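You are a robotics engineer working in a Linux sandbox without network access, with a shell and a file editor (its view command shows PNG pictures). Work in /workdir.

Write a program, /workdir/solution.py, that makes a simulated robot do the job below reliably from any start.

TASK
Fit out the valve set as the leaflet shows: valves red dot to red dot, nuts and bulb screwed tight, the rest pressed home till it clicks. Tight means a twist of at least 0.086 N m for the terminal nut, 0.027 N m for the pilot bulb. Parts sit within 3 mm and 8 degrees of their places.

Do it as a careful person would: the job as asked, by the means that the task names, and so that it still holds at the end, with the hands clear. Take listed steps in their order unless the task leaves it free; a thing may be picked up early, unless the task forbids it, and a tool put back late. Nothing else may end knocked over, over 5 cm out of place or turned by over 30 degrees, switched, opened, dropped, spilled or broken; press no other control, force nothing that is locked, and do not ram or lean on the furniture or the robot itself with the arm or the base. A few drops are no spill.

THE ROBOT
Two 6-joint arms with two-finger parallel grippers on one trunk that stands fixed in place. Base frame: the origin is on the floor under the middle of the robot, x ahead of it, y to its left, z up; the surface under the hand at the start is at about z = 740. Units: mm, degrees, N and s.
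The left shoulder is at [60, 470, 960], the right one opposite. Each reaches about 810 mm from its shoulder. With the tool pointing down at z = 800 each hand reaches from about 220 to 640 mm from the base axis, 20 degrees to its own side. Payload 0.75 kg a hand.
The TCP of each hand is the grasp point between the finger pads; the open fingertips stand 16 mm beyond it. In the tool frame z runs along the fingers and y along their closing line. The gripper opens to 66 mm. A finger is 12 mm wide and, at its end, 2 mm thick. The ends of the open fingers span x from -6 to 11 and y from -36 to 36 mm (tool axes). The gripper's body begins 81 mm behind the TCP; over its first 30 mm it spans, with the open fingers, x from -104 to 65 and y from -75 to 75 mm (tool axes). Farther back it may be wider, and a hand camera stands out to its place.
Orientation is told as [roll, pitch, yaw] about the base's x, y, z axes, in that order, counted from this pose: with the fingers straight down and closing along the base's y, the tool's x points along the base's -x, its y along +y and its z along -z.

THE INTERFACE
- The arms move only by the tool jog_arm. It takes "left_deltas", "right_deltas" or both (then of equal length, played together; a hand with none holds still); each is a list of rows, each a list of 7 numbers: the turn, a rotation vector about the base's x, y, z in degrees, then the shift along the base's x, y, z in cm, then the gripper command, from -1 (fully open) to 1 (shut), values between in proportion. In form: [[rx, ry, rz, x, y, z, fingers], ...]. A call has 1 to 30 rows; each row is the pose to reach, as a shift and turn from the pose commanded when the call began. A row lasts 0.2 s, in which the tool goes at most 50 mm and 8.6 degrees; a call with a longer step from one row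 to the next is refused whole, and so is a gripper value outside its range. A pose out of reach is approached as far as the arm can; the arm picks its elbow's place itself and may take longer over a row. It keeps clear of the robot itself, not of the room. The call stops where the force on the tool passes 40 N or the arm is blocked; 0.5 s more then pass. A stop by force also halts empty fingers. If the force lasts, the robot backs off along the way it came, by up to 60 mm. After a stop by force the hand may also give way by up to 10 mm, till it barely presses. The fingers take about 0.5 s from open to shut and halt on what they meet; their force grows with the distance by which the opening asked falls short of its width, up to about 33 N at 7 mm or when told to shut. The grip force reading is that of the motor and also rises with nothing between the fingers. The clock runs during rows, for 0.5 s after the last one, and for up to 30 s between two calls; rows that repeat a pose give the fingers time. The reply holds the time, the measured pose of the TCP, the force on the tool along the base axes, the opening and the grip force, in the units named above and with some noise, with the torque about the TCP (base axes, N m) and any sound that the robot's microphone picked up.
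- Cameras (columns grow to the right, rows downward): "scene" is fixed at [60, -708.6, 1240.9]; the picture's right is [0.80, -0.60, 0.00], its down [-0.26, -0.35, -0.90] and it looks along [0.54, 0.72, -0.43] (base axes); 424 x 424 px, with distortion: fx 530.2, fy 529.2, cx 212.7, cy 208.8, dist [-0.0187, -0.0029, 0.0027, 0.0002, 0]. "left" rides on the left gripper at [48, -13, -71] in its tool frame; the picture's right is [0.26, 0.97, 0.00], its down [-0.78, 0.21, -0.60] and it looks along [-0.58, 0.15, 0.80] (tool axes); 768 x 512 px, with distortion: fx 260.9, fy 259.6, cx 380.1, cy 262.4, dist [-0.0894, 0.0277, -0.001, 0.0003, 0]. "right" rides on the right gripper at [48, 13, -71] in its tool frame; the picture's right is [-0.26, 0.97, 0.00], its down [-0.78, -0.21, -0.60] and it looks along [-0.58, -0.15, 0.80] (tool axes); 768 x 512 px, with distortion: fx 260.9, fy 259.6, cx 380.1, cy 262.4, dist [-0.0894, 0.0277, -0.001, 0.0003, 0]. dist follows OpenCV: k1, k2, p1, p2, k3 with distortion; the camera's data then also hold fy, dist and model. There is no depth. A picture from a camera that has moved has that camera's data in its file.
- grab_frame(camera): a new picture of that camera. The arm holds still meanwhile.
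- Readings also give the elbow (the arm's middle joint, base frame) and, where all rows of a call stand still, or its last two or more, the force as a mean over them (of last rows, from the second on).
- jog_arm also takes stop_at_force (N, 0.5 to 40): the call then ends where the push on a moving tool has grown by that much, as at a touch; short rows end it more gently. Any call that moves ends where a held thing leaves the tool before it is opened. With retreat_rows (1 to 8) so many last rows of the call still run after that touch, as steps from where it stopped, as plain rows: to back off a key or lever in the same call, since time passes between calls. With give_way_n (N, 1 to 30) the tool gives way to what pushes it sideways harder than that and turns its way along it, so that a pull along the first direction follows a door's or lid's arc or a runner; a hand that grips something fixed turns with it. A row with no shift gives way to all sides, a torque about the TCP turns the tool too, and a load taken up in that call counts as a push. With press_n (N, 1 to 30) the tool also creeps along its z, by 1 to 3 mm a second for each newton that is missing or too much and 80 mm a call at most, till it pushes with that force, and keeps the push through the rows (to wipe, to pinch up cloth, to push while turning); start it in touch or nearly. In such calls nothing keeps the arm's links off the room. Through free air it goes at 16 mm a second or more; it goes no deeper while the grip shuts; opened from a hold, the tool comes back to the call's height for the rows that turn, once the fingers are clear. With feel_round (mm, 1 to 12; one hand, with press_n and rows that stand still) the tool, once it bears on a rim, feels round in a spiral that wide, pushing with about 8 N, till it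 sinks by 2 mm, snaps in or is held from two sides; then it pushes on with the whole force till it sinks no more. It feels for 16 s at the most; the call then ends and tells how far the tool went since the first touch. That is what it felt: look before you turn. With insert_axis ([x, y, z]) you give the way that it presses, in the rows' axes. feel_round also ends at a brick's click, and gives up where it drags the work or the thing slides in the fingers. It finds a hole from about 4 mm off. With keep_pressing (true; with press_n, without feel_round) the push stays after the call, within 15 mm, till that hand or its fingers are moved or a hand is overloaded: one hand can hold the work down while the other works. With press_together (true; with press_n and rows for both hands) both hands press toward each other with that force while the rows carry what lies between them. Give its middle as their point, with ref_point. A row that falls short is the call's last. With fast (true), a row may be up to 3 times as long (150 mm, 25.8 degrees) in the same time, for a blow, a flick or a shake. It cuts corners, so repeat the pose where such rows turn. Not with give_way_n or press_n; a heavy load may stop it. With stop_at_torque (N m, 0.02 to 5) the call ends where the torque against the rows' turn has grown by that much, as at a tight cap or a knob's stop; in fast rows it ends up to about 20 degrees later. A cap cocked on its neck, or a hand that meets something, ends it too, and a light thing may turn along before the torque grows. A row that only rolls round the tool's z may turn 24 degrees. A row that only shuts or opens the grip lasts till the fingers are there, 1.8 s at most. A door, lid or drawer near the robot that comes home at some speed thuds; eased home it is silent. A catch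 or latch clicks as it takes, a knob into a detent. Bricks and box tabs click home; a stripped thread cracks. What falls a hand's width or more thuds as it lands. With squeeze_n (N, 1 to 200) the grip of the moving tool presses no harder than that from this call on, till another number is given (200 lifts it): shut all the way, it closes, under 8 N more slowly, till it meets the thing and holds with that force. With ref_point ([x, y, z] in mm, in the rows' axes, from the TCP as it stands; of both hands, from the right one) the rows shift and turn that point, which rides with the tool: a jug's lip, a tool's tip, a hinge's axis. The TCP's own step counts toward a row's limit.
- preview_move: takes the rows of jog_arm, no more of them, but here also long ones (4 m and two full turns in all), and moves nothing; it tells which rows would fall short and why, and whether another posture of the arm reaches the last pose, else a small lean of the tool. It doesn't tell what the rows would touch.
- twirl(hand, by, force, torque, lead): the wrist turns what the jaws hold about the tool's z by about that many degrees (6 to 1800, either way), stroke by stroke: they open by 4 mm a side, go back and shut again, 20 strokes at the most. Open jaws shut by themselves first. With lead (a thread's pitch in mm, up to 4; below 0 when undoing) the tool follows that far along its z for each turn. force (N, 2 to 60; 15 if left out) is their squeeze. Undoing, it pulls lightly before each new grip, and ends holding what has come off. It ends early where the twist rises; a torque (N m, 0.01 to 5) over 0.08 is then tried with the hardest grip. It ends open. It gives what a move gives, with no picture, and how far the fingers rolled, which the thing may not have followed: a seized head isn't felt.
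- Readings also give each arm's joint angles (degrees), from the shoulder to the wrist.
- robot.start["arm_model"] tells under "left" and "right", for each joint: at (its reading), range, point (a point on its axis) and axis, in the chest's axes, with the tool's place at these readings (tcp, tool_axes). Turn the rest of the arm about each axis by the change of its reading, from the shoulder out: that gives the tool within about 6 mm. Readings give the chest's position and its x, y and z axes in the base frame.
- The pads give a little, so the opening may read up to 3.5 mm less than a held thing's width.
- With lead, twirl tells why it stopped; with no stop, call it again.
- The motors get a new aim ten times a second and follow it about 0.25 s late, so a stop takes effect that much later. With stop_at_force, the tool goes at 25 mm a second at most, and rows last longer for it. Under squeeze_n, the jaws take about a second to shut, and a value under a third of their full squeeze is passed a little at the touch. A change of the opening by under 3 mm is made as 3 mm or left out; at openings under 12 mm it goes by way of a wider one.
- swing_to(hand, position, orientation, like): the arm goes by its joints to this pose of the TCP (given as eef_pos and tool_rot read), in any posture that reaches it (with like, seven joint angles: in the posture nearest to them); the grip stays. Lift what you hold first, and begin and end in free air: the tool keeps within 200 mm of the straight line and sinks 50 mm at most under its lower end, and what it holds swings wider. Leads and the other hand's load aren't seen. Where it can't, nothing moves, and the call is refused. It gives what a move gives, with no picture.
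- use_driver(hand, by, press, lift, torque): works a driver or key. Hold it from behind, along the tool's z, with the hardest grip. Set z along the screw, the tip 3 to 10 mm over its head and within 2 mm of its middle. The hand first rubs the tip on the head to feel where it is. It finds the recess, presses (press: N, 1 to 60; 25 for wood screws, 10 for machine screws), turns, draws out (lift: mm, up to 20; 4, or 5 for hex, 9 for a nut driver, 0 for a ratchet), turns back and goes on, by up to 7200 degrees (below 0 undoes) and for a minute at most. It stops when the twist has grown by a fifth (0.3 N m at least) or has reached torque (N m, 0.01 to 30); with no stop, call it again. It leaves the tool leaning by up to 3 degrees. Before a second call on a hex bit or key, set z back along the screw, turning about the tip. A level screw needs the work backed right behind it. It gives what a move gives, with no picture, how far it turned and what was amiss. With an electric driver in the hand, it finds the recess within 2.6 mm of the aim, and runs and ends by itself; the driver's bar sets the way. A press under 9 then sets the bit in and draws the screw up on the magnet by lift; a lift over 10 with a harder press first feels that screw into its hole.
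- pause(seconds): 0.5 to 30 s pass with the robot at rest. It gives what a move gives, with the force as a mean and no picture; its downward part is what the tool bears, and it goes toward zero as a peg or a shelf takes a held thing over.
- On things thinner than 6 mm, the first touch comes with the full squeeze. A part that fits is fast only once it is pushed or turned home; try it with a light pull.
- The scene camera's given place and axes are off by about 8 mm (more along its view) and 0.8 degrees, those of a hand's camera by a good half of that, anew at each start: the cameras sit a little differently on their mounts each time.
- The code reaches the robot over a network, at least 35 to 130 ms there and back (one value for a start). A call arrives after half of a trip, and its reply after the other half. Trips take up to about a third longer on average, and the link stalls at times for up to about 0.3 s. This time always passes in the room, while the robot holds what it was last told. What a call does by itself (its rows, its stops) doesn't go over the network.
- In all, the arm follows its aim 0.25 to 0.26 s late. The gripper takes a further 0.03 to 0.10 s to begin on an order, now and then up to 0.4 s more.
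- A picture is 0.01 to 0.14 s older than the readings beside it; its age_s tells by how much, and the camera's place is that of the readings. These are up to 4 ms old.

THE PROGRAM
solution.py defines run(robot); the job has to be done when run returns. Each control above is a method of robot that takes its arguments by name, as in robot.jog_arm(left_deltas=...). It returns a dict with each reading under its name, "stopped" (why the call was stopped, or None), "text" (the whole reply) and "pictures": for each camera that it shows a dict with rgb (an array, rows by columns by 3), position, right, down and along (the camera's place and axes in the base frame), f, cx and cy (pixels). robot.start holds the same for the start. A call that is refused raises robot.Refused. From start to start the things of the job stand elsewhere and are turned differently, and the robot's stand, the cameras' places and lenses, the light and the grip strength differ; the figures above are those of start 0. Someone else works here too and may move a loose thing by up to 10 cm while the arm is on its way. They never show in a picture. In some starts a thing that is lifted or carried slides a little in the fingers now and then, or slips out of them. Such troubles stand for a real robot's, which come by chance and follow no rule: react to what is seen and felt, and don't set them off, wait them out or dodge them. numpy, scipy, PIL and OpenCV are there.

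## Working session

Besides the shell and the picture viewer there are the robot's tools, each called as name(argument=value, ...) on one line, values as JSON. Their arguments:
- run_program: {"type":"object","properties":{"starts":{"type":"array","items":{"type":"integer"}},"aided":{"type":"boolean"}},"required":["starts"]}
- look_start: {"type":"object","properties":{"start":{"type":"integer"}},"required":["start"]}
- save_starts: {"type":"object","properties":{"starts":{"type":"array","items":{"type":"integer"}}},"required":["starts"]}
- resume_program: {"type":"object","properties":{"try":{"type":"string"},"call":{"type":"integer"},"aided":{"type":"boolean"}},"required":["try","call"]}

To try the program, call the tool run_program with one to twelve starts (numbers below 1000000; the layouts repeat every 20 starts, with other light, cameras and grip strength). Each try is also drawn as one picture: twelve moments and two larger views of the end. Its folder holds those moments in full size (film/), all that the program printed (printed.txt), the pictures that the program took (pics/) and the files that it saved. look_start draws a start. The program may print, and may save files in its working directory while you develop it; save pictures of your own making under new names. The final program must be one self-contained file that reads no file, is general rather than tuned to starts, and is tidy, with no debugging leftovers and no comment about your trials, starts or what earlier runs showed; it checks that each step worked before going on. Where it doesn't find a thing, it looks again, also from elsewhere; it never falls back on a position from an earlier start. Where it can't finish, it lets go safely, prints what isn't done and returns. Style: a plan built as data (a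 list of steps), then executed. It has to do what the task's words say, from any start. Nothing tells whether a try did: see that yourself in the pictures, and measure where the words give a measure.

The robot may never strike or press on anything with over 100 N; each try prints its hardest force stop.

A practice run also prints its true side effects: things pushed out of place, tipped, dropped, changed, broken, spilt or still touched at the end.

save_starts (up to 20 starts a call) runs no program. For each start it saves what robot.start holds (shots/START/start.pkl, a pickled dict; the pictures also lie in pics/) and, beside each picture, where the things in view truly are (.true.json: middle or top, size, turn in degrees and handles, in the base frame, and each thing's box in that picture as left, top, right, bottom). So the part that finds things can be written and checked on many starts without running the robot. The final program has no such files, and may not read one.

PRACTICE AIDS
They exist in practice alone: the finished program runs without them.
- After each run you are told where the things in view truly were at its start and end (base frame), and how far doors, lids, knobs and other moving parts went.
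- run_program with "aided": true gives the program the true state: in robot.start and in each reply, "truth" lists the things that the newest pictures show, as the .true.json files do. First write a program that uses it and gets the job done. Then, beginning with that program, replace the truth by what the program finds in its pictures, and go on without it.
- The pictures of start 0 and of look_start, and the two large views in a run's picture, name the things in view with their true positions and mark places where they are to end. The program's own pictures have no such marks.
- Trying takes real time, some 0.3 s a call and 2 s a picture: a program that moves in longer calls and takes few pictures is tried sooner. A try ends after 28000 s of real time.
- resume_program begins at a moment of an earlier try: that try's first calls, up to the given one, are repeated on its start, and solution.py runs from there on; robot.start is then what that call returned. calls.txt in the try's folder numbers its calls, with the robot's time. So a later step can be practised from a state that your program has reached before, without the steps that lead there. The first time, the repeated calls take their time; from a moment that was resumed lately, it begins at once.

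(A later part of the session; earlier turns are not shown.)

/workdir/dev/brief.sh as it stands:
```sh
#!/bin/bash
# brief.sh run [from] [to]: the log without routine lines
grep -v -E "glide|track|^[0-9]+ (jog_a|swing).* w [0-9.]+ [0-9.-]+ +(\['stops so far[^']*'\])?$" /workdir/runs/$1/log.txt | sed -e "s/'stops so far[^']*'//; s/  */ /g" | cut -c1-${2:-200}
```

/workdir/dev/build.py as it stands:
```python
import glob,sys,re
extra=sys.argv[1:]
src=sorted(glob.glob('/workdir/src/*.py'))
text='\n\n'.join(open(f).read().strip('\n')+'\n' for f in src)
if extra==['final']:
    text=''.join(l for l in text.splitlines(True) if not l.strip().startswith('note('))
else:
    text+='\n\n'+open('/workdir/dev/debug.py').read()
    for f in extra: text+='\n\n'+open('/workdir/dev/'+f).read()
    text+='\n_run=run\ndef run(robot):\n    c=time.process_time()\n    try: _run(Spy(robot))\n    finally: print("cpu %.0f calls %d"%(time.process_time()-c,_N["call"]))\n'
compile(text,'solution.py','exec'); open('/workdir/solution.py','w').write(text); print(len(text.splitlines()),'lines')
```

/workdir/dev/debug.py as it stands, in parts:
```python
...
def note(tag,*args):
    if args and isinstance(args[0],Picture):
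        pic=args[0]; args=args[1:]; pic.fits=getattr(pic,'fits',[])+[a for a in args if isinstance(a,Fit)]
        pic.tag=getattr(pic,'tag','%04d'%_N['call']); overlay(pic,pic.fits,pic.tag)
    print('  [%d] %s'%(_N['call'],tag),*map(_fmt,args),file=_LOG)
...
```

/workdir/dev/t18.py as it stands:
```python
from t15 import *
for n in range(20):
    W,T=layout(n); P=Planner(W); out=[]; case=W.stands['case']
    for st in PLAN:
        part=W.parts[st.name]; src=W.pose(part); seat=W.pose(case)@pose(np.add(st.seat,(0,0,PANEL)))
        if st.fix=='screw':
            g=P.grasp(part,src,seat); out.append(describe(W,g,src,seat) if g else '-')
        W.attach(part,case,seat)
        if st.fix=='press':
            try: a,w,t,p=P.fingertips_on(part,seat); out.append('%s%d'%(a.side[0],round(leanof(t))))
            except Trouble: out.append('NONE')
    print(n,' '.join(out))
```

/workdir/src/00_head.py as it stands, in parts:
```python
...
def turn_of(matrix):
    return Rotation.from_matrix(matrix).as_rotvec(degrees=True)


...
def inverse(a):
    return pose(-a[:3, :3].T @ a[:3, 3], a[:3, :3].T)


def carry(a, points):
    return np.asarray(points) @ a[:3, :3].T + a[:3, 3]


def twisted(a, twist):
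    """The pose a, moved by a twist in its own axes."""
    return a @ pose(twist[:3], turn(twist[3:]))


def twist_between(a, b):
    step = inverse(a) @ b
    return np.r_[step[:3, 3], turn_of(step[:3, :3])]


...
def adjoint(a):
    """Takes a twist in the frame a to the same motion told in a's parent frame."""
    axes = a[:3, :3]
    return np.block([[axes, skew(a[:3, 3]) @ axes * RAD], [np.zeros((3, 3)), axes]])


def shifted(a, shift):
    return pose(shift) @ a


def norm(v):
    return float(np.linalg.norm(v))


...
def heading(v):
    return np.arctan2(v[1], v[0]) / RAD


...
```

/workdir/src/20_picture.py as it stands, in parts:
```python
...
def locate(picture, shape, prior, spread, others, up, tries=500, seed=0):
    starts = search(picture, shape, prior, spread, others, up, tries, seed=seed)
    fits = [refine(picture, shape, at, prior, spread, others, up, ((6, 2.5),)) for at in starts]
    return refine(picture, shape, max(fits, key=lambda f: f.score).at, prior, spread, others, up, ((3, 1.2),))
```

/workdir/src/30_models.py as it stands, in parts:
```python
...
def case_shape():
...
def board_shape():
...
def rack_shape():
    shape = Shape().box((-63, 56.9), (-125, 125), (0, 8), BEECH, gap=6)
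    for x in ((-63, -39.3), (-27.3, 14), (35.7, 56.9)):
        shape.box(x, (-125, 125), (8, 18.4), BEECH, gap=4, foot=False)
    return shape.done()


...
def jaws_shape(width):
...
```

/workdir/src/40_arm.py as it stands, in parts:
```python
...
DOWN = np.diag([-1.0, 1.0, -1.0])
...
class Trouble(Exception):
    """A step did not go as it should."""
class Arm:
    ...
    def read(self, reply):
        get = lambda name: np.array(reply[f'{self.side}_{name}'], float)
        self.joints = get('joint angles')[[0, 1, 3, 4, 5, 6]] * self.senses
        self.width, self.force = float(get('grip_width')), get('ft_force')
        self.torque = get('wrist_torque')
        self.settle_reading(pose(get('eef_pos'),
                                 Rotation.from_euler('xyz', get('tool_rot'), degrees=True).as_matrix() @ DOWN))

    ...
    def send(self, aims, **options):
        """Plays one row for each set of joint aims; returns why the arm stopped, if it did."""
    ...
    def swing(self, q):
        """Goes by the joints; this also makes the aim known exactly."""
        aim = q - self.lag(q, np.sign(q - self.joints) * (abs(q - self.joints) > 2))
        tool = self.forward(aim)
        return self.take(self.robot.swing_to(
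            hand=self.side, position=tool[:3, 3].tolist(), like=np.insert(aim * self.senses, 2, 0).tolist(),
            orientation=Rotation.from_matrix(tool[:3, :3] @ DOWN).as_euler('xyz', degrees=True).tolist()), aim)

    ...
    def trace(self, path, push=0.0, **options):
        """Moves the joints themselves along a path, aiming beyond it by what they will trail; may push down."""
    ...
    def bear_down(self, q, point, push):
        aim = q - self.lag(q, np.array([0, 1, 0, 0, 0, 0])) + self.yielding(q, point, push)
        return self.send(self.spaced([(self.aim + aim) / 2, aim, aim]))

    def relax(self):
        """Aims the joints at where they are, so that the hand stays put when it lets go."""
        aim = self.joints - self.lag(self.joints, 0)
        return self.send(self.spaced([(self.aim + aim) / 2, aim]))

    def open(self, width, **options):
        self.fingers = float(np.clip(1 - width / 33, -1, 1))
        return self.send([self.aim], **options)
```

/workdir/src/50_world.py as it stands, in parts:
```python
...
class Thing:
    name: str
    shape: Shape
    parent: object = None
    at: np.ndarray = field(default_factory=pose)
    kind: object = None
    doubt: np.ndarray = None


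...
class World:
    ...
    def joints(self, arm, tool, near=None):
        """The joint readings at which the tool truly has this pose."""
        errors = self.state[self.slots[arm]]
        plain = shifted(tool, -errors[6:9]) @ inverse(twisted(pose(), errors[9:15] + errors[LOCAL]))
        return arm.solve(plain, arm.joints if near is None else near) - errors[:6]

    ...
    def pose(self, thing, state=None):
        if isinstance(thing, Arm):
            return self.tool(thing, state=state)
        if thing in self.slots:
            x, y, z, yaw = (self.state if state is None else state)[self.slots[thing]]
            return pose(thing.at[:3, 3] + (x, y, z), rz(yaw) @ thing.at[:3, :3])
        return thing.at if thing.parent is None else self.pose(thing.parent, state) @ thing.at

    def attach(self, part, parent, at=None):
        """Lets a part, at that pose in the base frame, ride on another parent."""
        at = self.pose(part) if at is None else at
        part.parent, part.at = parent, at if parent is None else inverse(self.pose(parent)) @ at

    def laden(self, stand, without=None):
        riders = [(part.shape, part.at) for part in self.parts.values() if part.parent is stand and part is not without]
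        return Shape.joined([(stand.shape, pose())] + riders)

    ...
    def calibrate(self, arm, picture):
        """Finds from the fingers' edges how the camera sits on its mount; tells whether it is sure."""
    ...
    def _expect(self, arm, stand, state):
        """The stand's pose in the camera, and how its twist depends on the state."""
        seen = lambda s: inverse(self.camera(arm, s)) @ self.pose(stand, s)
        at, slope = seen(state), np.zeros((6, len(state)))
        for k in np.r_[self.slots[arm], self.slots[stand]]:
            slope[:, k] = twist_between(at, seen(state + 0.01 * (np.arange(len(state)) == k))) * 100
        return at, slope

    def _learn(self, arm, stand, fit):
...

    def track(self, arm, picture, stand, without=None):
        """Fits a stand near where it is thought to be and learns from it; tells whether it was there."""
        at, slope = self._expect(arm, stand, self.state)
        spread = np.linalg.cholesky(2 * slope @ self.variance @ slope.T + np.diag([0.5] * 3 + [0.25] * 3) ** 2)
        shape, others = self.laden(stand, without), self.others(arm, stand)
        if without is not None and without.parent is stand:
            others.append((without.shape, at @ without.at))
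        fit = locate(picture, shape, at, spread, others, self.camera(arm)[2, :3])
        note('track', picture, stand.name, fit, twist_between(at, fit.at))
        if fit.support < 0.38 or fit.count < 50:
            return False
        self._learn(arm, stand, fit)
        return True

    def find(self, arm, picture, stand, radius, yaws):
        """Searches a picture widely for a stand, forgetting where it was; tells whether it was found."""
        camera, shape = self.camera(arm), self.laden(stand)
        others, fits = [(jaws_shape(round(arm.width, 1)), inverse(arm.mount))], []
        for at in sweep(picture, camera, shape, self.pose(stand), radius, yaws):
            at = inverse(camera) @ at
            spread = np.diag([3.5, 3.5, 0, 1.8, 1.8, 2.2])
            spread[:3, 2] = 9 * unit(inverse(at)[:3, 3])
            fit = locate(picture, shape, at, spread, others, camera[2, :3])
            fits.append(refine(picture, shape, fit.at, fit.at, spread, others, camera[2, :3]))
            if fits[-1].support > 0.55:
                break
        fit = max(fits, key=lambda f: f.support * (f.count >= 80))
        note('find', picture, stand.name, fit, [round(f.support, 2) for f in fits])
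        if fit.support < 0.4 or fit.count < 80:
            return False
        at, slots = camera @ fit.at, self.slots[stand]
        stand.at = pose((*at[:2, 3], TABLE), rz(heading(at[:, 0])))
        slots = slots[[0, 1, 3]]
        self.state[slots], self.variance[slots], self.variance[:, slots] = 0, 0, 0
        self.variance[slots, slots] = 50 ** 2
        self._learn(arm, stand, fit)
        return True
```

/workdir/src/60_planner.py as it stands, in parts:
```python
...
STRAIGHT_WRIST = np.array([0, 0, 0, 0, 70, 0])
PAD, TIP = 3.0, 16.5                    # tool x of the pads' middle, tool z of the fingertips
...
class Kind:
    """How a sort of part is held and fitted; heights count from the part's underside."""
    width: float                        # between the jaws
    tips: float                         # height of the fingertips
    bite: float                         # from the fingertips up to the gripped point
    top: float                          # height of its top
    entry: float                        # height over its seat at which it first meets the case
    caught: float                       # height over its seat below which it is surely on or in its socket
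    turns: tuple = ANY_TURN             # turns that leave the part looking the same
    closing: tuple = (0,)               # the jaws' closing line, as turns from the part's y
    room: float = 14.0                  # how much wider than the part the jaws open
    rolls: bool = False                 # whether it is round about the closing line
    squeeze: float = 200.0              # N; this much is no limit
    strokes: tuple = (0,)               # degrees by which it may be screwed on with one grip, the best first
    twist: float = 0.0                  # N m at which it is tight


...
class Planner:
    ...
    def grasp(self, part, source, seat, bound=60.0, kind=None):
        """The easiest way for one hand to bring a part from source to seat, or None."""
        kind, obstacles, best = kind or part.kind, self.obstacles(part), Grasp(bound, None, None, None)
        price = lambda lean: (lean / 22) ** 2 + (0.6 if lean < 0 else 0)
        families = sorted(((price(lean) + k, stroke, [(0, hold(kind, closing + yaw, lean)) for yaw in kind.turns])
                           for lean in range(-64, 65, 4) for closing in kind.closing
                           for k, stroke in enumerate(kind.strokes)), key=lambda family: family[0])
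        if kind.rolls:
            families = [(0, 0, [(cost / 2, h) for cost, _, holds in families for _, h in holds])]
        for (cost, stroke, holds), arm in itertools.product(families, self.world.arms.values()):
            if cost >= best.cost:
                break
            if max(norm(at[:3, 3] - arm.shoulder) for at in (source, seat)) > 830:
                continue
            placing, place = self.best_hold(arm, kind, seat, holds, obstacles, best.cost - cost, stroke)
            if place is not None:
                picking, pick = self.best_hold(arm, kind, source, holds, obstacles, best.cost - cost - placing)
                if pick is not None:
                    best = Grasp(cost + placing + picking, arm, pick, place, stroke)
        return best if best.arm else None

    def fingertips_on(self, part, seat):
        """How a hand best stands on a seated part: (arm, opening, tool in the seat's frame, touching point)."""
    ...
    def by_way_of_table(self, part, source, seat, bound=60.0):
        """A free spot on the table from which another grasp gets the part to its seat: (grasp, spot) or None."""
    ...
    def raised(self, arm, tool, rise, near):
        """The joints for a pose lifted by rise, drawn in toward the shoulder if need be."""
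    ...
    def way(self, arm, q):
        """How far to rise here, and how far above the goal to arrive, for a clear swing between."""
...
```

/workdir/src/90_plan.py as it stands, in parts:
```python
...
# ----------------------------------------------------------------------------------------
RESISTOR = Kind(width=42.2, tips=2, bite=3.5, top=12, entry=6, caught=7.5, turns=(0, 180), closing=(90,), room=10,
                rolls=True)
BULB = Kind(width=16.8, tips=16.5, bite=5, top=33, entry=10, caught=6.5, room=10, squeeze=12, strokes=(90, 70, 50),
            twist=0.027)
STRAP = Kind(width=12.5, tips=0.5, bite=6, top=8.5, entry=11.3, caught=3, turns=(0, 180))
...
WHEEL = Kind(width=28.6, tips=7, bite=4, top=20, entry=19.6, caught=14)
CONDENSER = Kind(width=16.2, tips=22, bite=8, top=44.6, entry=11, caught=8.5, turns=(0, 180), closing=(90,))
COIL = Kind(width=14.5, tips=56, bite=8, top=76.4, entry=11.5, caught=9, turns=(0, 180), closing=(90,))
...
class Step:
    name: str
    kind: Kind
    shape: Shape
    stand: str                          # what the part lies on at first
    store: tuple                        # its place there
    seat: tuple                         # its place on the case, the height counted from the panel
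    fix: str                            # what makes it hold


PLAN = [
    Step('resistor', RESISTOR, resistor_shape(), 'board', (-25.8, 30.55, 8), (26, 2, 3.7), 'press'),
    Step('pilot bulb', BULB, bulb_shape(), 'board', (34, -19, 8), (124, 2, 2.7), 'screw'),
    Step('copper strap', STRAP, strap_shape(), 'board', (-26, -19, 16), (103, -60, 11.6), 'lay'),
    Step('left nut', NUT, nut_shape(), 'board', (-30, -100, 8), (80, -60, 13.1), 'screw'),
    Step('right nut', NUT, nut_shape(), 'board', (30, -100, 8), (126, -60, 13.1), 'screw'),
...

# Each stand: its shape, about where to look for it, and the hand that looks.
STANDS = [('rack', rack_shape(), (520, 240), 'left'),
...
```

```bash
cd /workdir; python - <<'E'
def sub(f,a,b):
    s=open(f).read(); assert s.count(a)==1,(f,a,s.count(a)); open(f,'w').write(s.replace(a,b))
f='src/50_world.py'
s=open(f).read(); a=s.index('    def track(self'); b=s.index('    def find(self')
s=s[:a]+'''    def track(self, arm, picture, stand, without=None):
        """Fits a stand near where it is thought to be and learns from it; False if it is in view but not there."""
        at, slope = self._expect(arm, stand, self.state)
        shape, others = self.laden(stand, without), self.others(arm, stand)
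        if without is not None and without.parent is stand:
            others.append((without.shape, at @ without.at))
        best, slots = None, self.slots[stand]
        for creep in (0.12, 4.0):
            variance = self.variance.copy()
            variance[slots, slots] += (creep * np.array([1, 1, 0, 0.35])) ** 2
            spread = np.linalg.cholesky(2 * slope @ variance @ slope.T + np.diag([0.5] * 3 + [0.25] * 3) ** 2)
            fit = locate(picture, shape, at, spread, others, self.camera(arm)[2, :3])
            note('track', picture, stand.name, fit, twist_between(at, fit.at))
            if best is None or fit.support > best[0].support + 0.06:
                best = fit, variance
            if fit.count < 60:
                return True
            if fit.support > 0.46:
                break
        if best[0].support < 0.35:
            return False
        self.variance = best[1]
        self._learn(arm, stand, best[0])
        return True

'''+s[b:]
open(f,'w').write(s)
sub(f,'''        others, fits = [(jaws_shape(round(arm.width, 1)), inverse(arm.mount))], []
''','''        others, fits = self.others(arm, *self.stands.values()), []
''')
sub(f,"    doubt: np.ndarray = None\n","")
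sub('src/60_planner.py',"(price(lean) + k, stroke,","(price(lean) + 2 * k, stroke,")
E
cat > src/70_hands.py <<'E'
# ----------------------------------------------------------------------------------------
# Moving and looking
# ----------------------------------------------------------------------------------------
FINGERTIPS = np.array([PAD, 0, TIP])


def leaning(place, heading_, lean):
    return pose(place, rz(heading_) @ ry(-lean) @ DOWN)


def above(at, height):
    return shifted(at, height * UP)


class Hands:
    def __init__(self, world):
        self.world, self.planner, self.case = world, Planner(world), world.stands['case']

    def glide(self, arm, tool, step=14.0):
        """A straight move to a true pose."""
        start = self.world.tool(arm)
        twist, path = twist_between(start, tool), [arm.joints]
        count = int(max(norm(twist[:3]) / step, norm(twist[3:]) / 5)) + 1
        for k in range(1, count + 1):
            path.append(self.planner.raised(arm, twisted(start, twist * k / count), 0, path[-1]))
        stopped = arm.trace(path[1:])
        note('glide', 'err', (self.world.tool(arm) - tool)[:3, 3], 'rot', turn_of(self.world.tool(arm)[:3, :3] @ tool[:3, :3].T), 'q', arm.joints, 'e', arm.joints - arm.aim)
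        if stopped:
            raise Trouble(f'the {arm.side} arm was {stopped}')

    def rise(self, arm, height):
        self.glide(arm, above(self.world.tool(arm), height), step=20.0)

    def settle(self, arm, tool, point, tolerance=1.0):
        """Brings a point of the tool to where it is at that pose; returns by how much it is off."""
        for _ in range(2):
            self.glide(arm, tool)
            miss = carry(self.world.tool(arm), point) - carry(tool, point)
            if norm(miss[:2]) < tolerance and abs(miss[2]) < 2 * tolerance:
                break
        return miss

    def swivel(self, arm, axis, grip, angle, **options):
        """Turns the tool about the z of the pose axis; grip is its pose there at the angle 0."""
        path, start = [arm.joints], heading((inverse(axis) @ self.world.tool(arm) @ inverse(grip))[:, 0])
        for a in np.linspace(start, angle, int(abs(angle - start) / 7) + 2):
            path.append(self.world.joints(arm, axis @ pose(axes=rz(a)) @ grip, path[-1]))
        return arm.trace(path[1:], **options)

    def travel(self, arm, tool):
        """Goes to a pose by a clear way."""
        q = self.planner.raised(arm, tool, 0, STRAIGHT_WRIST)
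        here, there = self.planner.way(arm, q)
        if here > 1:
            self.rise(arm, here)
        stopped = arm.swing(self.planner.raised(arm, tool, there, q))
        if stopped:
            raise Trouble(f'the {arm.side} arm was {stopped}')
        if there > 1:
            self.glide(arm, tool)

    def stand_by(self, arm):
        home = leaning((330, 330 * arm.sign, 990), 0, 0)
        if norm((self.world.tool(arm) - home)[:3, 3]) > 60:
            self.travel(arm, home)

    def make_room_for(self, arm):
        for other in self.world.arms.values():
            if other is not arm:
                self.stand_by(other)

    def find_stand(self, arm, stand):
        """Searches for a stand from above, from several sides if need be."""
        middle = self.world.pose(stand)[:3, 3]
        for back, aside, height in ((110, 0, 1000), (150, 70, 1000), (90, -70, 1020), (170, 0, 950)):
            place = min(middle[0] - back, 440), middle[1] + aside + 50 * arm.sign * (stand is self.case), height
            self.travel(arm, leaning(place, 0, 8))
            picture = self.world.look(arm)
            if not arm.held:
                self.world.calibrate(arm, picture)
            if self.world.find(arm, picture, stand, 130, np.arange(-42, 43, 3.5)):
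                return
        raise Trouble(f'the {stand.name} was not found')

    def survey(self, first_looks, close_looks):
        """Finds the stands, and learns how the cameras sit and how the arms' readings err."""
        world = self.world
        for side, name in first_looks:
            self.find_stand(world.arms[side], world.stands[name])
        for rounds in range(3):
            sure = {}
            for side, names, place, heading_, lean in close_looks:
                arm = world.arms[side]
                self.make_room_for(arm)
                self.travel(arm, leaning(carry(world.pose(world.stands[names[0]]), place), heading_ + 20 * rounds, lean))
                picture = world.look(arm)
                sure[side] = world.calibrate(arm, picture)
                for name in names:
                    world.track(arm, picture, world.stands[name])
            if all(sure.values()):
                return

    def look(self, arm, stand, without=None):
        """A new picture, in which the stand has to be where it was."""
        picture = self.world.look(arm)
        if not self.world.track(arm, picture, stand, without):
            self.find_stand(arm, stand)
            raise Trouble(f'the {stand.name} had to be found again')
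        return picture

    def fit_part(self, arm, picture, part, *spreads):
        """Fits a part round its pose, within ever wider spreads until it fits well; returns (support, pose)."""
        camera, best = self.world.camera(arm), None
        prior, others = inverse(camera) @ self.world.pose(part), self.world.others(arm, part)
        for spread in spreads:
            fit = locate(picture, part.shape, prior, spread, others, camera[2, :3])
            note('part', picture, part.name, fit, 'score', fit.score, twist_between(prior, fit.at))
            if best is None or fit.support > best.support + 0.08:
                best = fit
            if best.support > 0.5:
                break
        return best.support, camera @ best.at

    def look_at_held(self, arm, stand):
        """Looks how the held part sits in the fingers, in which it may have slid."""
        part, picture = arm.held, self.look(arm, stand)
        into = adjoint(inverse(part.at) @ pose(FINGERTIPS - 2 * UP))
        support, at = self.fit_part(arm, picture, part, into @ np.diag([0.8, 0.4, 0.8, 1, 3, 1]),
                                    into @ np.diag([2.5, 0.5, 3, 1.5, 9, 1.5]))
        self.world.attach(part, arm, at)
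        return support
E
cat > src/80_fitter.py <<'E'
# ----------------------------------------------------------------------------------------
# The actions that a step of the plan is made of. Each checks its own result.
# ----------------------------------------------------------------------------------------
PROBES = ((0, 0), (0, 0), (1.5, 0), (-1.5, 0), (0, 1.5), (0, -1.5))       # mm, tried in turn over a socket


class Fitter(Hands):
    grasp = None                        # by which the part of the present step was taken

    def seat(self, step):
        return self.world.pose(self.case) @ pose(np.add(step.seat, (0, 0, PANEL)))

    def height(self, part, seat):
        at = inverse(seat) @ self.world.pose(part)
        note('STATE', at[:3, 3], 'tilt', at[:2, 2] / RAD, 'yaw', heading(at[:, 0]))
        return carry(at, part.kind.top / 2 * UP)[2] - part.kind.top / 2

    def sight(self, arm, part):
        """Looks where a part that is to be picked up stands."""
        before = self.world.pose(part)
        picture = self.look(arm, part.parent or self.case, without=part)
        support, at = self.fit_part(arm, picture, part, np.diag([1.5, 1.5, 0.3, 0.3, 0.3, 2]),
                                    np.diag([6, 6, 0.5, 0.5, 0.5, 8]))
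        if support < 0.25:
            raise Trouble(f'the {part.name} is not where it was')
        self.world.attach(part, part.parent, at)
        if norm((at - before)[:3, 3]) > 12:
            raise Trouble(f'the {part.name} has been moved')

    def pick(self, part, grasp):
        world, arm, kind, stand = self.world, grasp.arm, part.kind, part.parent or self.case
        goal = lambda: world.pose(part) @ grasp.pick
        tallest = max(world.pose(p)[2, 3] + p.kind.top for p in world.parts.values() if p.parent is part.parent)
        self.make_room_for(arm)
        arm.open(kind.width + kind.room)
        self.travel(arm, above(goal(), max(26, tallest + 12 - carry(goal(), FINGERTIPS)[2])))
        self.sight(arm, part)
        self.glide(arm, above(goal(), 16))
        self.sight(arm, part)
        if self.settle(arm, goal(), FINGERTIPS)[2] > 4.5:
            raise Trouble(f'the fingers did not get down beside the {part.name}')
        arm.open(0, squeeze_n=kind.squeeze)
        note('closed', arm.width)
        if not -4.5 < arm.width - kind.width < 1.5:
            raise Trouble(f'the fingers did not close on the {part.name}')
        world.attach(part, arm)
        part.at = shifted(part.at, (0, -carry(part.at, kind.top / 2 * UP)[1], 0)) @ grasp.pick @ inverse(grasp.place)
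        arm.held, self.grasp = part, grasp
        self.rise(arm, 28)
        self.look_at_held(arm, stand)

    def let_go(self, arm, parent, at):
        part, arm.held = arm.held, None
        arm.relax()
        arm.open(part.kind.width + part.kind.room)
        self.world.attach(part, parent, at)

    def stand_down(self, arm, spot):
        """Stands the held part on the table."""
        part = arm.held
        goal = lambda: spot @ inverse(part.at)
        self.travel(arm, above(goal(), 26))
        self.look_at_held(arm, self.case)
        self.settle(arm, above(goal(), 4), part.at[:3, 3])
        for depth in (1.5, 4):
            self.glide(arm, above(goal(), -depth))
            if self.height(part, spot) < 1:
                break
        at = self.world.pose(part)
        self.let_go(arm, None, pose((*at[:2, 3], TABLE), rz(heading(at[:, 0]))))
        self.rise(arm, 35)

    def fetch(self, step):
        """Takes the part up so that it can be fitted, standing it on the table once if that is easier."""
        part, planner = self.world.parts[step.name], self.planner
        if isinstance(part.parent, Arm):
            return
        grasp = planner.grasp(part, self.world.pose(part), self.seat(step))
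        if grasp is None or (grasp.cost > 7 and part.parent and part.kind.stands):
            detour = planner.by_way_of_table(part, self.world.pose(part), self.seat(step), grasp.cost - 2 if grasp else 60)
            if detour:
                note('via table', detour[0].arm.side, detour[0].cost)
                self.pick(part, detour[0])
                self.stand_down(detour[0].arm, detour[1])
                grasp = planner.grasp(part, self.world.pose(part), self.seat(step))
        if grasp is None:
            raise Trouble(f'the {part.name} is out of reach')
        note('grasp', grasp.arm.side, grasp.cost, -np.arcsin(grasp.place[2, 0]) / RAD, grasp.stroke)
        self.pick(part, grasp)

    def insert(self, step):
        """Lowers the held part into its socket or onto its post, as far as it goes freely."""
        part = self.world.parts[step.name]
        arm, kind = part.parent, part.kind
        goal = lambda height, probe=(0, 0): self.seat(step) @ pose((*probe, height)) @ inverse(part.at)
        self.travel(arm, goal(kind.entry + 28))
        self.look_at_held(arm, self.case)
        arm.sounds = ''
        for probe in PROBES:
            self.glide(arm, goal(kind.entry + 8))
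            self.look_at_held(arm, self.case)
            self.settle(arm, goal(kind.entry + 2.5, probe), part.at[:3, 3], 0.8)
            for aimed in (*np.arange(kind.entry - 3, 1, -4), -1):
                self.glide(arm, goal(aimed, probe))
                height = self.height(part, self.seat(step))
                if height > aimed + 3:
                    break
            if height < kind.caught:
                return
            note('missed', height)
        raise Trouble(f'the {part.name} does not go in')

    def push(self, arm, tool, point, most):
        """Pushes straight down, harder and harder, until it clicks or that point of the tool sinks past its place."""
        for force in range(10, most + 1, 4):
            height = (carry(self.world.tool(arm), point) - carry(tool, point))[2]
            note('push', force, height, arm.force)
            if arm.clicked() or height < -3:
                break
            if arm.bear_down(self.world.joints(arm, above(tool, height - 0.5)), point, force):
                break

    def press(self, step):
        """Presses the part home till it clicks: in the grip, or else with the fingertips from above."""
        part, seat = self.world.parts[step.name], self.seat(step)
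        arm = part.parent
        self.push(arm, seat @ inverse(part.at), carry(part.at, part.kind.top / 2 * UP), 30)
        self.height(part, seat)
        self.let_go(arm, self.case, seat)
        self.rise(arm, 30)
        for _ in range(3):
            if arm.clicked():
                return
            arm, opening, tool, point = self.planner.fingertips_on(part, self.seat(step))
            self.make_room_for(arm)
            self.travel(arm, above(self.seat(step) @ tool, 28))
            arm.open(opening)
            arm.sounds = ''
            self.look(arm, self.case, without=part)
            tool = self.seat(step) @ tool
            self.settle(arm, above(tool, part.kind.caught + 2), point)
            for height in np.arange(part.kind.caught - 2, -2, -3):
                self.glide(arm, above(tool, height))
                if (carry(self.world.tool(arm), point) - carry(tool, point))[2] > height + 2:
                    break
            self.push(arm, tool, point, 46)
            arm.relax()
            self.rise(arm, 30)
        if not arm.clicked():
            raise Trouble(f'the {part.name} does not click home')

    def lay(self, step):
        arm = self.world.parts[step.name].parent
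        self.let_go(arm, self.case, self.seat(step))
        self.rise(arm, 30)

    def seen_seated(self, arm, step):
        """Where the part is seen to sit, in the frame of its seat."""
        part = self.world.parts[step.name]
        picture = self.look(arm, self.case, without=part)
        support, at = self.fit_part(arm, picture, part, np.diag([0.4, 0.4, 2.5, 1.5, 1.5, 1.5]))
        return support, inverse(self.seat(step)) @ at

    def screw(self, step):
        part, grasp = self.world.parts[step.name], self.grasp
        arm, kind = part.parent, part.kind
        self.swivel(arm, above(self.seat(step), self.height(part, self.seat(step))), inverse(part.at), -grasp.stroke, push=4)
        self.let_go(arm, self.case, self.seat(step))
        down = 0
        for k in range(45):
            self.swivel(arm, self.seat(step), grasp.place, 0)
            if k % 2 == 0:
                support, at = self.seen_seated(arm, step)
                note('HEIGHT', k, at[2, 3])
                down += at[2, 3] < 0.7
            if down >= 4:
                break
            arm.open(0, squeeze_n=kind.squeeze)
            stopped = self.swivel(arm, self.seat(step), grasp.place, -grasp.stroke, push=1.5, stop_at_torque=kind.twist)
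            note('stroke', k, 'tz', arm.torque[2], 'e6', (arm.joints - arm.aim)[5], 'z', (inverse(self.seat(step)) @ self.world.tool(arm))[2, 3] - grasp.place[2, 3], bool(stopped))
            arm.open(kind.width + kind.room)
        self.experiment(step, arm, grasp)
        self.rise(arm, 30)
E
python - <<'E'
def sub(f,a,b):
    s=open(f).read(); assert s.count(a)==1,(f,a,s.count(a)); open(f,'w').write(s.replace(a,b))
sub('/workdir/src/40_arm.py','''    def open(self, width''','''    def clicked(self):
        return 'snap' in self.sounds or 'click' in self.sounds

    def open(self, width''')
sub('/workdir/src/60_planner.py','''    squeeze: float = 200.0 ''','''    stands: bool = True                 # whether it can be stood on the table
    squeeze: float = 200.0 ''')
f='/workdir/src/90_plan.py'
s=open(f).read()
s=s.replace("    fix: str                            # what makes it hold\n","    actions: tuple                      # names of the Fitter's actions\n")
s=s.replace("'press')","PRESS)").replace("'screw')","SCREW)").replace("'lay')","LAY)")
s=s.replace("PLAN = [","PRESS, SCREW, LAY = (('fetch', 'insert', last) for last in ('press', 'screw', 'lay'))\nPLAN = [")
s=s.replace("rolls=True)","rolls=True, stands=False)").replace("twist=0.027)","twist=0.027, stands=False)").replace("turns=(0, 180), closing=(90,))","turns=(0, 180), closing=(90,),\n    stands=False)")
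a=s.index('# Each stand')
s=s[:a]+'''# Each stand: its shape and about where to begin looking for it.
STANDS = {'rack': (rack_shape(), (520, 250)), 'board': (board_shape(), (520, -280)), 'case': (case_shape(), (520, -10))}
FIRST_LOOKS = [('left', 'rack'), ('right', 'board'), ('right', 'case')]
# The hand, the stands it sees, and its place over the first of them, its heading and its lean.
CLOSE_LOOKS = [('right', ('case', 'board'), (60, -70, 170), 30, 20),
               ('right', ('board', 'case'), (0, -30, 150), 0, 0),
               ('left', ('case', 'rack'), (-60, -70, 170), -30, 20),
               ('left', ('rack', 'case'), (0, -70, 190), 0, 0)]


def furnish(robot):
    stands = {name: Thing(name, shape, at=pose((*place, TABLE), rz(-90))) for name, (shape, place) in STANDS.items()}
    parts = {step.name: Thing(step.name, step.shape, stands[step.stand], pose(step.store), step.kind) for step in PLAN}
    return World(robot, stands, parts)
'''
open(f,'w').write(s)
E
cat > dev/x6.py <<'E'
def experiment(self,step,arm,grasp):
    kind=step.kind
    def stroke(sq,**o):
        if sq: arm.open(0,squeeze_n=sq)
        s=self.swivel(arm,self.seat(step),grasp.place,-grasp.stroke,**o); t=[arm.torque[2]]
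        if not s:
            for _ in range(3): arm.send([arm.aim]); t.append(arm.torque[2])
        note('EXP',sq,o,'tz',np.array(t),'e6',(arm.joints-arm.aim)[5],'turned',heading((inverse(self.seat(step))@self.world.tool(arm)@inverse(grasp.place))[:,0]),'w',arm.width,bool(s),arm.sounds)
        if sq: arm.open(kind.width+kind.room)
        self.swivel(arm,self.seat(step),grasp.place,0)
    for _ in range(3): stroke(0)
    stroke(0,stop_at_torque=.02)
    for sq in ((8,12,18,24,200) if kind is BULB else (12,18,24,200)):
        stroke(sq,stop_at_torque=kind.twist); stroke(sq); stroke(sq)
    note('HEIGHT',self.seen_seated(arm,step)[1][2,3])
Fitter.experiment=experiment
def run(robot):
    F=Fitter(furnish(robot)); F.survey(FIRST_LOOKS,CLOSE_LOOKS)
    for st in PLAN[1:4]:
        note('=====',st.name)
        for a in st.actions: getattr(F,a)(st)
E
sed -i "s/st.fix=='screw'/st.actions==SCREW/; s/st.fix=='press'/st.actions==PRESS/" dev/t18.py
python dev/build.py x6.py
```

```text
1667 lines
```

run_program(starts=[14,17])

```text
start 14: the program ran to its end; ended at 968 s after 543 calls; force stops 0; side effects: none; picture: runs/013_start14/film.png
truly, at the start (base frame, mm): valve set case middle [495.0, 4.0, 777.0], turned -91.0 degrees; copper strap middle [500.0, -240.0, 760.0], turned -94.0 degrees; silvered valve middle [462.0, 229.0, 791.0], turned -93.0 degrees; silvered valve middle [590.0, 223.0, 791.0], turned -93.0 degrees; silvered valve middle [398.0, 232.0, 791.0], turned -93.0 degrees; blue valve middle [526.0, 226.0, 791.0], turned -93.0 degrees; red coil middle [572.0, 282.0, 787.0], turned -93.0 degrees; green coil middle [422.0, 289.0, 787.0], turned -93.0 degrees; yellow coil middle [497.0, 286.0, 787.0], turned -93.0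 degrees; plug-in condenser middle [546.0, -301.0, 773.0], turned -94.0 degrees; resistor cartridge middle [549.0, -243.0, 754.0], turned -94.0 degrees; tuning wheel middle [614.0, -243.0, 758.0], turned -94.0 degrees; tuning wheel middle [610.0, -303.0, 758.0], turned -94.0 degrees; small knob middle [460.0, -233.0, 756.0], turned -94.0 degrees; small knob middle [456.0, -293.0, 756.0], turned -94.0 degrees; terminal nut middle [419.0, -230.0, 753.0], turned -94.0 degrees
truly, at the end (base frame, mm): valve set case middle [495.0, 4.0, 777.0], turned -91.0 degrees; copper strap middle [433.0, -97.0, 809.0], turned -92.0 degrees; silvered valve middle [462.0, 229.0, 791.0], turned -93.0 degrees; silvered valve middle [590.0, 223.0, 791.0], turned -93.0 degrees; silvered valve middle [398.0, 232.0, 791.0], turned -93.0 degrees; blue valve middle [526.0, 226.0, 791.0], turned -93.0 degrees; red coil middle [572.0, 282.0, 787.0], turned -93.0 degrees; green coil middle [422.0, 289.0, 787.0], turned -93.0 degrees; yellow coil middle [497.0, 286.0, 787.0], turned -93.0 degrees; plug-in condenser middle [545.0, -301.0, 773.0], turned -94.0 degrees; resistor cartridge middle [549.0, -243.0, 754.0], turned -94.0 degrees; tuning wheel middle [613.0, -244.0, 758.0], turned -94.0 degrees; tuning wheel middle [609.0, -303.0, 758.0], turned -94.0 degrees; small knob middle [460.0, -233.0, 756.0], turned -94.0 degrees; small knob middle [456.0, -293.0, 756.0], turned -94.0 degrees; terminal nut middle [433.0, -74.0, 816.0], turned 122.0 degrees
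cpu 22 calls 543

start 17: the program crashed; ended at 457 s after 293 calls; force stops 0; side effects: vs nut0 is still touched; picture: runs/013_start17/film.png
truly, at the start (base frame, mm): valve set case middle [575.0, 2.0, 777.0], turned -83.0 degrees; copper strap middle [557.0, -251.0, 760.0], turned -80.0 degrees; silvered valve middle [476.0, 285.0, 791.0], turned -116.0 degrees; silvered valve middle [592.0, 230.0, 791.0], turned -116.0 degrees; silvered valve middle [418.0, 313.0, 791.0], turned -116.0 degrees; blue valve middle [534.0, 257.0, 791.0], turned -116.0 degrees; red coil middle [598.0, 291.0, 787.0], turned -116.0 degrees; green coil middle [462.0, 356.0, 787.0], turned -116.0 degrees; yellow coil middle [530.0, 323.0, 787.0], turned -116.0 degrees; plug-in condenser middle [617.0, -299.0, 773.0], turned -80.0 degrees; resistor cartridge middle [606.0, -242.0, 754.0], turned -80.0 degrees; tuning wheel middle [668.0, -227.0, 758.0], turned -80.0 degrees; tuning wheel middle [679.0, -286.0, 758.0], turned -80.0 degrees; small knob middle [517.0, -254.0, 756.0], turned -80.0 degrees; small knob middle [528.0, -313.0, 756.0], turned -80.0 degrees; terminal nut middle [477.0, -262.0, 753.0], turned -80.0 degrees
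truly, at the end (base frame, mm): valve set case middle [575.0, 2.0, 777.0], turned -83.0 degrees; copper strap middle [528.0, -108.0, 809.0], turned -84.0 degrees; silvered valve middle [476.0, 285.0, 791.0], turned -116.0 degrees; silvered valve middle [592.0, 230.0, 791.0], turned -116.0 degrees; silvered valve middle [418.0, 313.0, 791.0], turned -116.0 degrees; blue valve middle [534.0, 257.0, 791.0], turned -116.0 degrees; red coil middle [598.0, 291.0, 787.0], turned -116.0 degrees; green coil middle [462.0, 356.0, 787.0], turned -116.0 degrees; yellow coil middle [530.0, 323.0, 787.0], turned -116.0 degrees; plug-in condenser middle [615.0, -300.0, 773.0], turned -80.0 degrees; resistor cartridge middle [604.0, -243.0, 754.0], turned -80.0 degrees; tuning wheel middle [667.0, -228.0, 758.0], turned -80.0 degrees; tuning wheel middle [678.0, -287.0, 758.0], turned -80.0 degrees; small knob middle [516.0, -255.0, 756.0], turned -80.0 degrees; small knob middle [526.0, -314.0, 756.0], turned -80.0 degrees; terminal nut middle [522.0, -90.0, 821.0], turned 27.0 degrees
cpu 22 calls 293
Traceback (most recent call last):
  File "solution.py", line 1666, in run
    try: _run(Spy(robot))
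         ~~~~^^^^^^^^^^^^
  File "solution.py", line 1661, in run
    for a in st.actions: getattr(F,a)(st)
                         ~~~~~~~~~~~~^^^^
  File "solution.py", line 1457, in insert
    raise Trouble(f'the {part.name} does not go in')
<run_path>.Trouble: the left nut does not go in
```

```bash
cd /workdir; dev/brief.sh 013_start14 200 | grep -E "=====|grasp|EXP|HEIGHT|stroke|missed|closed" | sed -e 's/^ *//' | awk '/stroke|HEIGHT/{sub(/^\[[0-9]+\] /,""); gsub(/stroke /,"s"); gsub(/HEIGHT/,"H"); gsub(/False/,""); printf "%s | ",$0; next}{print ""; printf "%s",$0}'
```

```text
[16] ===== pilot bulb
[16] grasp right 0.15 -0.00 90
[24] closed 14.80H 0 2.35 | s0 tz -0.02 e6 0.00 z -1.31 True | s1 tz 0.05 e6 -0.06 z 12.47  | H 2 1.47 | s2 tz -0.10 e6 0.00 z 3.76 True | s3 tz -0.08 e6 0.00 z 20.55 True | H 4 0.79 | s4 tz 0.05 e6 0.07 z 8.74  | s5 tz -0.08 e6 0.00 z 8.94 True | H 6 0.41 | s6 tz 0.11 e6 0.10 z 10.92  | s7 tz -0.06 e6 0.00 z 11.24 True | H 8 -0.51 | s8 tz 0.12 e6 -0.24 z 11.02  | s9 tz 0.08 e6 -0.42 z 15.77  | H 10 -1.01 | s10 tz 0.09 e6 -0.40 z 15.84  | s11 tz -0.09 e6 0.00 z 15.51 True | H 12 -1.13 | 
[97] EXP 0 {} tz [0.07 0.07 0.08 0.08] e6 -0.19 turned -89.65 w 27.00 False 
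[102] EXP 0 {} tz [0.08 0.07 0.09 0.05] e6 -0.17 turned -89.74 w 27.00 False 
[107] EXP 0 {} tz [0.05 0.05 0.08 0.06] e6 -0.41 turned -89.56 w 27.00 False 
[112] EXP 0 {'stop_at_torque': 0.02} tz [0.06 0.06 0.06 0.04] e6 0.02 turned -89.95 w 27.00 False 
[115] EXP 8 {'stop_at_torque': 0.027} tz [-0.06] e6 0.00 turned -38.15 w 0.00 True 
[119] EXP 8 {} tz [0.01] e6 0.00 turned 0.58 w 0.00 True 
[123] EXP 8 {} tz [0.08] e6 0.00 turned -86.31 w 0.00 True 
[127] EXP 12 {'stop_at_torque': 0.027} tz [-0.08] e6 0.00 turned -1.24 w 0.00 True 
[131] EXP 12 {} tz [0.07] e6 0.00 turned -89.95 w 0.00 True 
[135] EXP 12 {} tz [-0.07] e6 0.00 turned -32.75 w 0.00 True 
[139] EXP 18 {'stop_at_torque': 0.027} tz [-0.09] e6 0.00 turned -71.05 w 0.10 True 
[143] EXP 18 {} tz [0.] e6 0.00 turned 0.78 w 0.00 True 
[150] EXP 18 {} tz [0.1 0.09 0.12 0.11] e6 0.58 turned -89.84 w 13.80 False 
[154] EXP 24 {'stop_at_torque': 0.027} tz [-0.13] e6 0.00 turned -25.65 w 14.50 True 
[158] EXP 24 {} tz [-0.07] e6 0.00 turned -63.33 w 0.00 True 
[165] EXP 24 {} tz [0.06 0.04 0.09 0.08] e6 0.00 turned -89.96 w 0.00 False 
[172] EXP 200 {'stop_at_torque': 0.027} tz [0.07 0.07 0.11 0.09] e6 -0.06 turned -90.15 w 0.00 False 
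[179] EXP 200 {} tz [0.06 0.06 0.08 0.04] e6 -0.07 turned -90.15 w 0.00 False 
[186] EXP 200 {} tz [0.06 0.06 0.09 0.06] e6 -0.11 turned -90.17 w 0.00 False H -1.12 | 
[190] ===== copper strap
[190] grasp right 2.41 8.00 0
[198] closed 11.30
[212] ===== left nut
[212] grasp right 3.12 4.00 70
[219] closed 17.40H 0 5.05 | s0 tz -0.10 e6 0.00 z -0.78 True | s1 tz 0.06 e6 -0.14 z 11.91  | H 2 4.77 | s2 tz 0.07 e6 0.03 z 11.90  | s3 tz 0.08 e6 0.19 z 12.10  | H 4 4.60 | s4 tz 0.07 e6 0.15 z 12.08  | s5 tz 0.07 e6 0.02 z 12.10  | H 6 4.88 | s6 tz 0.05 e6 -0.16 z 11.99  | s7 tz 0.04 e6 -0.11 z 11.90  | H 8 4.53 | s8 tz 0.09 e6 -0.05 z 12.05  | s9 tz 0.07 e6 0.18 z 12.26  | H 10 4.75 | s10 tz 0.03 e6 -0.01 z 12.01  | s11 tz 0.06 e6 -0.14 z 12.02  | H 12 4.79 | s12 tz 0.07 e6 -0.22 z 12.05  | s13 tz 0.10 e6 0.11 z 12.04  | H 14 4.66 | s14 tz 0.07 e6 0.10 z 12.00  | s15 tz 0.11 e6 -0.20 z 12.10  | H 16 4.65 | s16 tz 0.03 e6 0.07 z 11.98  | s17 tz 0.02 e6 0.05 z 11.77  | H 18 4.69 | s18 tz 0.03 e6 0.12 z 12.55  | s19 tz 0.05 e6 0.02 z 11.87  | H 20 4.90 | s20 tz 0.05 e6 -0.11 z 12.11  | s21 tz 0.07 e6 0.28 z 12.10  | H 22 4.83 | s22 tz 0.03 e6 -0.29 z 11.99  | s23 tz 0.04 e6 0.18 z 12.36  | H 24 4.83 | s24 tz 0.04 e6 -0.14 z 12.57  | s25 tz 0.08 e6 -0.13 z 12.29  | H 26 4.76 | s26 tz 0.08 e6 -0.10 z 9.99  | s27 tz 0.03 e6 0.01 z 12.37  | H 28 4.70 | s28 tz 0.07 e6 -0.20 z 12.18  | s29 tz 0.06 e6 0.11 z 11.99  | H 30 4.50 | s30 tz 0.09 e6 0.20 z 11.81  | s31 tz 0.08 e6 -0.19 z 12.22  | H 32 4.57 | s32 tz 0.05 e6 0.16 z 12.04  | s33 tz 0.02 e6 0.22 z 12.05  | H 34 4.59 | s34 tz 0.07 e6 0.01 z 12.19  | s35 tz 0.06 e6 -0.01 z 11.88  | H 36 4.29 | s36 tz 0.03 e6 0.27 z 11.94  | s37 tz 0.02 e6 -0.04 z 11.96  | H 38 4.48 | s38 tz 0.08 e6 -0.04 z 12.04  | s39 tz 0.05 e6 0.15 z 11.85  | H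 40 4.60 | s40 tz 0.08 e6 -0.04 z 11.91  | s41 tz 0.04 e6 0.30 z 12.09  | H 42 4.71 | s42 tz 0.09 e6 -0.13 z 9.78  | s43 tz 0.03 e6 0.30 z 11.86  | H 44 4.32 | s44 tz 0.09 e6 0.01 z 11.98  | 
[441] EXP 0 {} tz [ 0.05 -0.01 0.03 0.03] e6 0.11 turned -69.58 w 29.00 False 
[446] EXP 0 {} tz [0.04 0.06 0.07 0.02] e6 0.27 turned -69.51 w 29.00 False 
[451] EXP 0 {} tz [0.06 0.09 0.03 0.02] e6 0.04 turned -69.34 w 29.00 False 
[456] EXP 0 {'stop_at_torque': 0.02} tz [0.08 0.07 0.04 0.05] e6 -0.07 turned -69.34 w 29.00 False 
[462] EXP 12 {'stop_at_torque': 0.086} tz [0.07 0.07 0.08 0.11] e6 -0.23 turned -69.30 w 0.00 False 
[469] EXP 12 {} tz [0.07 0.08 0.04 0.07] e6 -0.24 turned -69.22 w 0.00 False 
[476] EXP 12 {} tz [0.1 0.08 0.09 0.06] e6 -0.08 turned -69.19 w 0.00 False 
[483] EXP 18 {'stop_at_torque': 0.086} tz [0.03 0.03 0.07 0.05] e6 0.15 turned -69.52 w 0.00 False 
[490] EXP 18 {} tz [0.08 0.01 0.07 0.03] e6 0.36 turned -69.62 w 0.00 False 
[497] EXP 18 {} tz [0.04 0.01 0.06 0.08] e6 0.17 turned -69.51 w 1.00 False 
[504] EXP 24 {'stop_at_torque': 0.086} tz [0.06 0.03 0.05 0.04] e6 -0.11 turned -69.21 w 0.00 False 
[511] EXP 24 {} tz [0.06 0.04 0.04 0.05] e6 0.07 turned -69.43 w 0.00 False 
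[518] EXP 24 {} tz [0.04 0.04 0.06 0.04] e6 -0.10 turned -69.30 w 0.00 False 
[525] EXP 200 {'stop_at_torque': 0.086} tz [0.05 0.01 0.07 0.02] e6 0.31 turned -69.61 w 0.00 False 
[532] EXP 200 {} tz [0.11 0.08 0.05 0.12] e6 0.04 turned -69.37 w 0.00 False 
[539] EXP 200 {} tz [0.05 0.07 0.05 0.08] e6 -0.18 turned -69.20 w 0.00 False H 4.17 | 
```

```bash
cd /workdir; dev/brief.sh 013_start17 200 | grep -E "=====|grasp|EXP|HEIGHT|stroke|missed|closed" | sed -e 's/^ *//' | awk '/stroke|HEIGHT/{sub(/^\[[0-9]+\] /,""); gsub(/stroke /,"s"); gsub(/HEIGHT/,"H"); gsub(/False/,""); printf "%s | ",$0; next}{print ""; printf "%s",$0}'; echo; dev/brief.sh 013_start17 140 | sed -n '/left nut/,$p' | head -34
```

```text
[16] ===== pilot bulb
[16] grasp right 2.42 24.00 90
[24] closed 14.80H 0 -5.16 | s0 tz 0.02 e6 -0.46 z -1.23  | s1 tz 0.09 e6 -0.03 z -1.46  | H 2 -5.22 | s2 tz 0.08 e6 -0.18 z -1.72  | s3 tz 0.03 e6 -0.04 z -1.12  | H 4 -5.33 | s4 tz 0.05 e6 -0.25 z -1.33  | s5 tz 0.06 e6 -0.34 z -1.32  | H 6 -5.05 | 
[72] EXP 0 {} tz [0.1 0.08 0.05 0.07] e6 -0.35 turned -89.84 w 26.90 False 
[77] EXP 0 {} tz [0.08 0.06 0.04 0.07] e6 -0.53 turned -89.84 w 26.90 False 
[82] EXP 0 {} tz [0.06 0.09 0.07 0.07] e6 -0.09 turned -89.97 w 26.90 False 
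[87] EXP 0 {'stop_at_torque': 0.02} tz [0.08 0.05 0.04 0.04] e6 -0.44 turned -89.81 w 26.90 False 
[93] EXP 8 {'stop_at_torque': 0.027} tz [0.06 0.07 0.05 0.07] e6 -0.41 turned -89.92 w 17.80 False 
[100] EXP 8 {} tz [0.07 0.06 0.06 0.13] e6 -0.07 turned -90.05 w 18.10 False 
[107] EXP 8 {} tz [0.09 0.07 0.07 0.1 ] e6 -0.22 turned -89.90 w 18.00 False 
[114] EXP 12 {'stop_at_torque': 0.027} tz [0.07 0.02 0.13 0.06] e6 -0.03 turned -90.11 w 17.00 False 
[121] EXP 12 {} tz [ 0.03 0.03 0.02 -0.01] e6 -0.01 turned -89.96 w 17.70 False 
[128] EXP 12 {} tz [0.08 0.07 0.08 0.05] e6 0.03 turned -90.02 w 17.80 False 
[135] EXP 18 {'stop_at_torque': 0.027} tz [0.07 0.08 0.06 0.06] e6 -0.16 turned -90.17 w 17.40 False 
[142] EXP 18 {} tz [ 0.05 0.05 0.06 -0.01] e6 -0.33 turned -90.00 w 17.40 False 
[149] EXP 18 {} tz [0.1 0.07 0.06 0.03] e6 -0.33 turned -89.94 w 17.70 False 
[156] EXP 24 {'stop_at_torque': 0.027} tz [0.06 0.09 0.09 0.03] e6 -0.46 turned -89.81 w 17.20 False 
[163] EXP 24 {} tz [-0.01 0.02 -0.01 0. ] e6 -0.56 turned -89.73 w 17.50 False 
[170] EXP 24 {} tz [0.05 0.07 0.06 0.08] e6 -0.13 turned -90.13 w 17.20 False 
[177] EXP 200 {'stop_at_torque': 0.027} tz [0.07 0.04 0.03 0.07] e6 -0.15 turned -90.11 w 17.10 False 
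[184] EXP 200 {} tz [0.05 0.1 0.06 0.08] e6 -0.47 turned -89.91 w 17.20 False 
[191] EXP 200 {} tz [0.07 0.06 0.06 0.04] e6 -0.28 turned -90.01 w 17.10 False H -4.90 | 
[195] ===== copper strap
[195] grasp right 2.87 8.00 0
[202] closed 10.80
[212] missed 9.27
[218] missed 10.42
[224] missed 9.98
[230] missed 9.94
[234] missed 11.64
[244] ===== left nut
[244] grasp right 8.20 16.00 40
[252] closed 17.60
[263] missed 9.13
[269] missed 8.91
[275] missed 8.88
[281] missed 8.89
[287] missed 9.04
[293] missed 8.95
 [244] ===== left nut
 [244] grasp right 8.20 16.00 40
 [247] part left nut sup 0.58 n 76 score 16.60 [ 0.04 0.06 -0.19 -0.09 -0.03 -0. ]
 [249] part left nut sup 0.56 n 77 score 15.87 [-0.02 0.18 -0.1 -0.07 0.04 -0. ]
252 jog_a r1 t413.6 [475.1, -259.1, 770.3] F [3.8, 1.8, -0.4] T [0.0, 0.09, -0.1] w 17.6 22.3 {'squeeze_n': 24} 
 [252] closed 17.60
 [254] part left nut sup 0.75 n 71 score 26.26 [-0.49 0.22 0.31 1.04 0.39 0.03]
 [257] part left nut sup 0.76 n 69 score 27.49 [-0.25 0.04 -0.06 0.44 0.92 -0.01]
 [259] part left nut sup 0.71 n 69 score 24.66 [-0.07 -0.08 -0.13 -0.14 -0.1 -0. ]
 [262] STATE [ 2.16 -3.16 9.36] tilt [ 0.19 -0.07] yaw 0.19
 [263] STATE [ 1.44 -2.49 9.13] tilt [ 0.37 -0.32] yaw -0.08
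 [263] missed 9.13
 [265] part left nut sup 0.75 n 69 score 26.07 [-0.18 0.02 -0.05 0.05 0.56 -0.01]
 [268] STATE [ 2.85 -4.18 9. ] tilt [-0.07 -0.24] yaw 0.06
 [269] STATE [ 2.31 -3.31 8.91] tilt [ 0.49 -0.28] yaw -0.20
 [269] missed 8.91
 [271] part left nut sup 0.75 n 69 score 26.48 [ 0.09 0.05 0.14 0.04 0.06 -0. ]
 [274] STATE [ 4.34 -4.31 9.11] tilt [ 0.11 -0.22] yaw 0.15
 [275] STATE [ 2.63 -1.51 8.88] tilt [ 0.29 -0.49] yaw -0.15
 [275] missed 8.88
 [277] part left nut sup 0.75 n 69 score 26.28 [ 0.11 -0.08 0.19 -0.44 0.36 -0.02]
 [280] STATE [ 2.73 -3.27 8.89] tilt [ 0.1 -0.48] yaw -0.20
 [281] STATE [ 2.26 -2.92 8.89] tilt [ 0.17 -0.47] yaw -0.04
 [281] missed 8.89
 [283] part left nut sup 0.73 n 69 score 25.49 [-0.3 0.03 0.05 0.21 0.99 -0.02]
 [286] STATE [ 4.82 -5.34 9.27] tilt [ 0.02 -0.2 ] yaw 0.08
 [287] STATE [ 4.01 -4.14 9.04] tilt [ 0.11 -0.43] yaw 0.06
 [287] missed 9.04
 [289] part left nut sup 0.72 n 69 score 24.82 [ 0.11 0.04 0.14 0.04 0.23 -0.01]
 [292] STATE [ 3.17 -5.43 9.19] tilt [ 0.23 -0.23] yaw 0.10
 [293] STATE [ 2.94 -5.01 8.95] tilt [ 0.33 -0.49] yaw -0.11
 [293] missed 8.95
```

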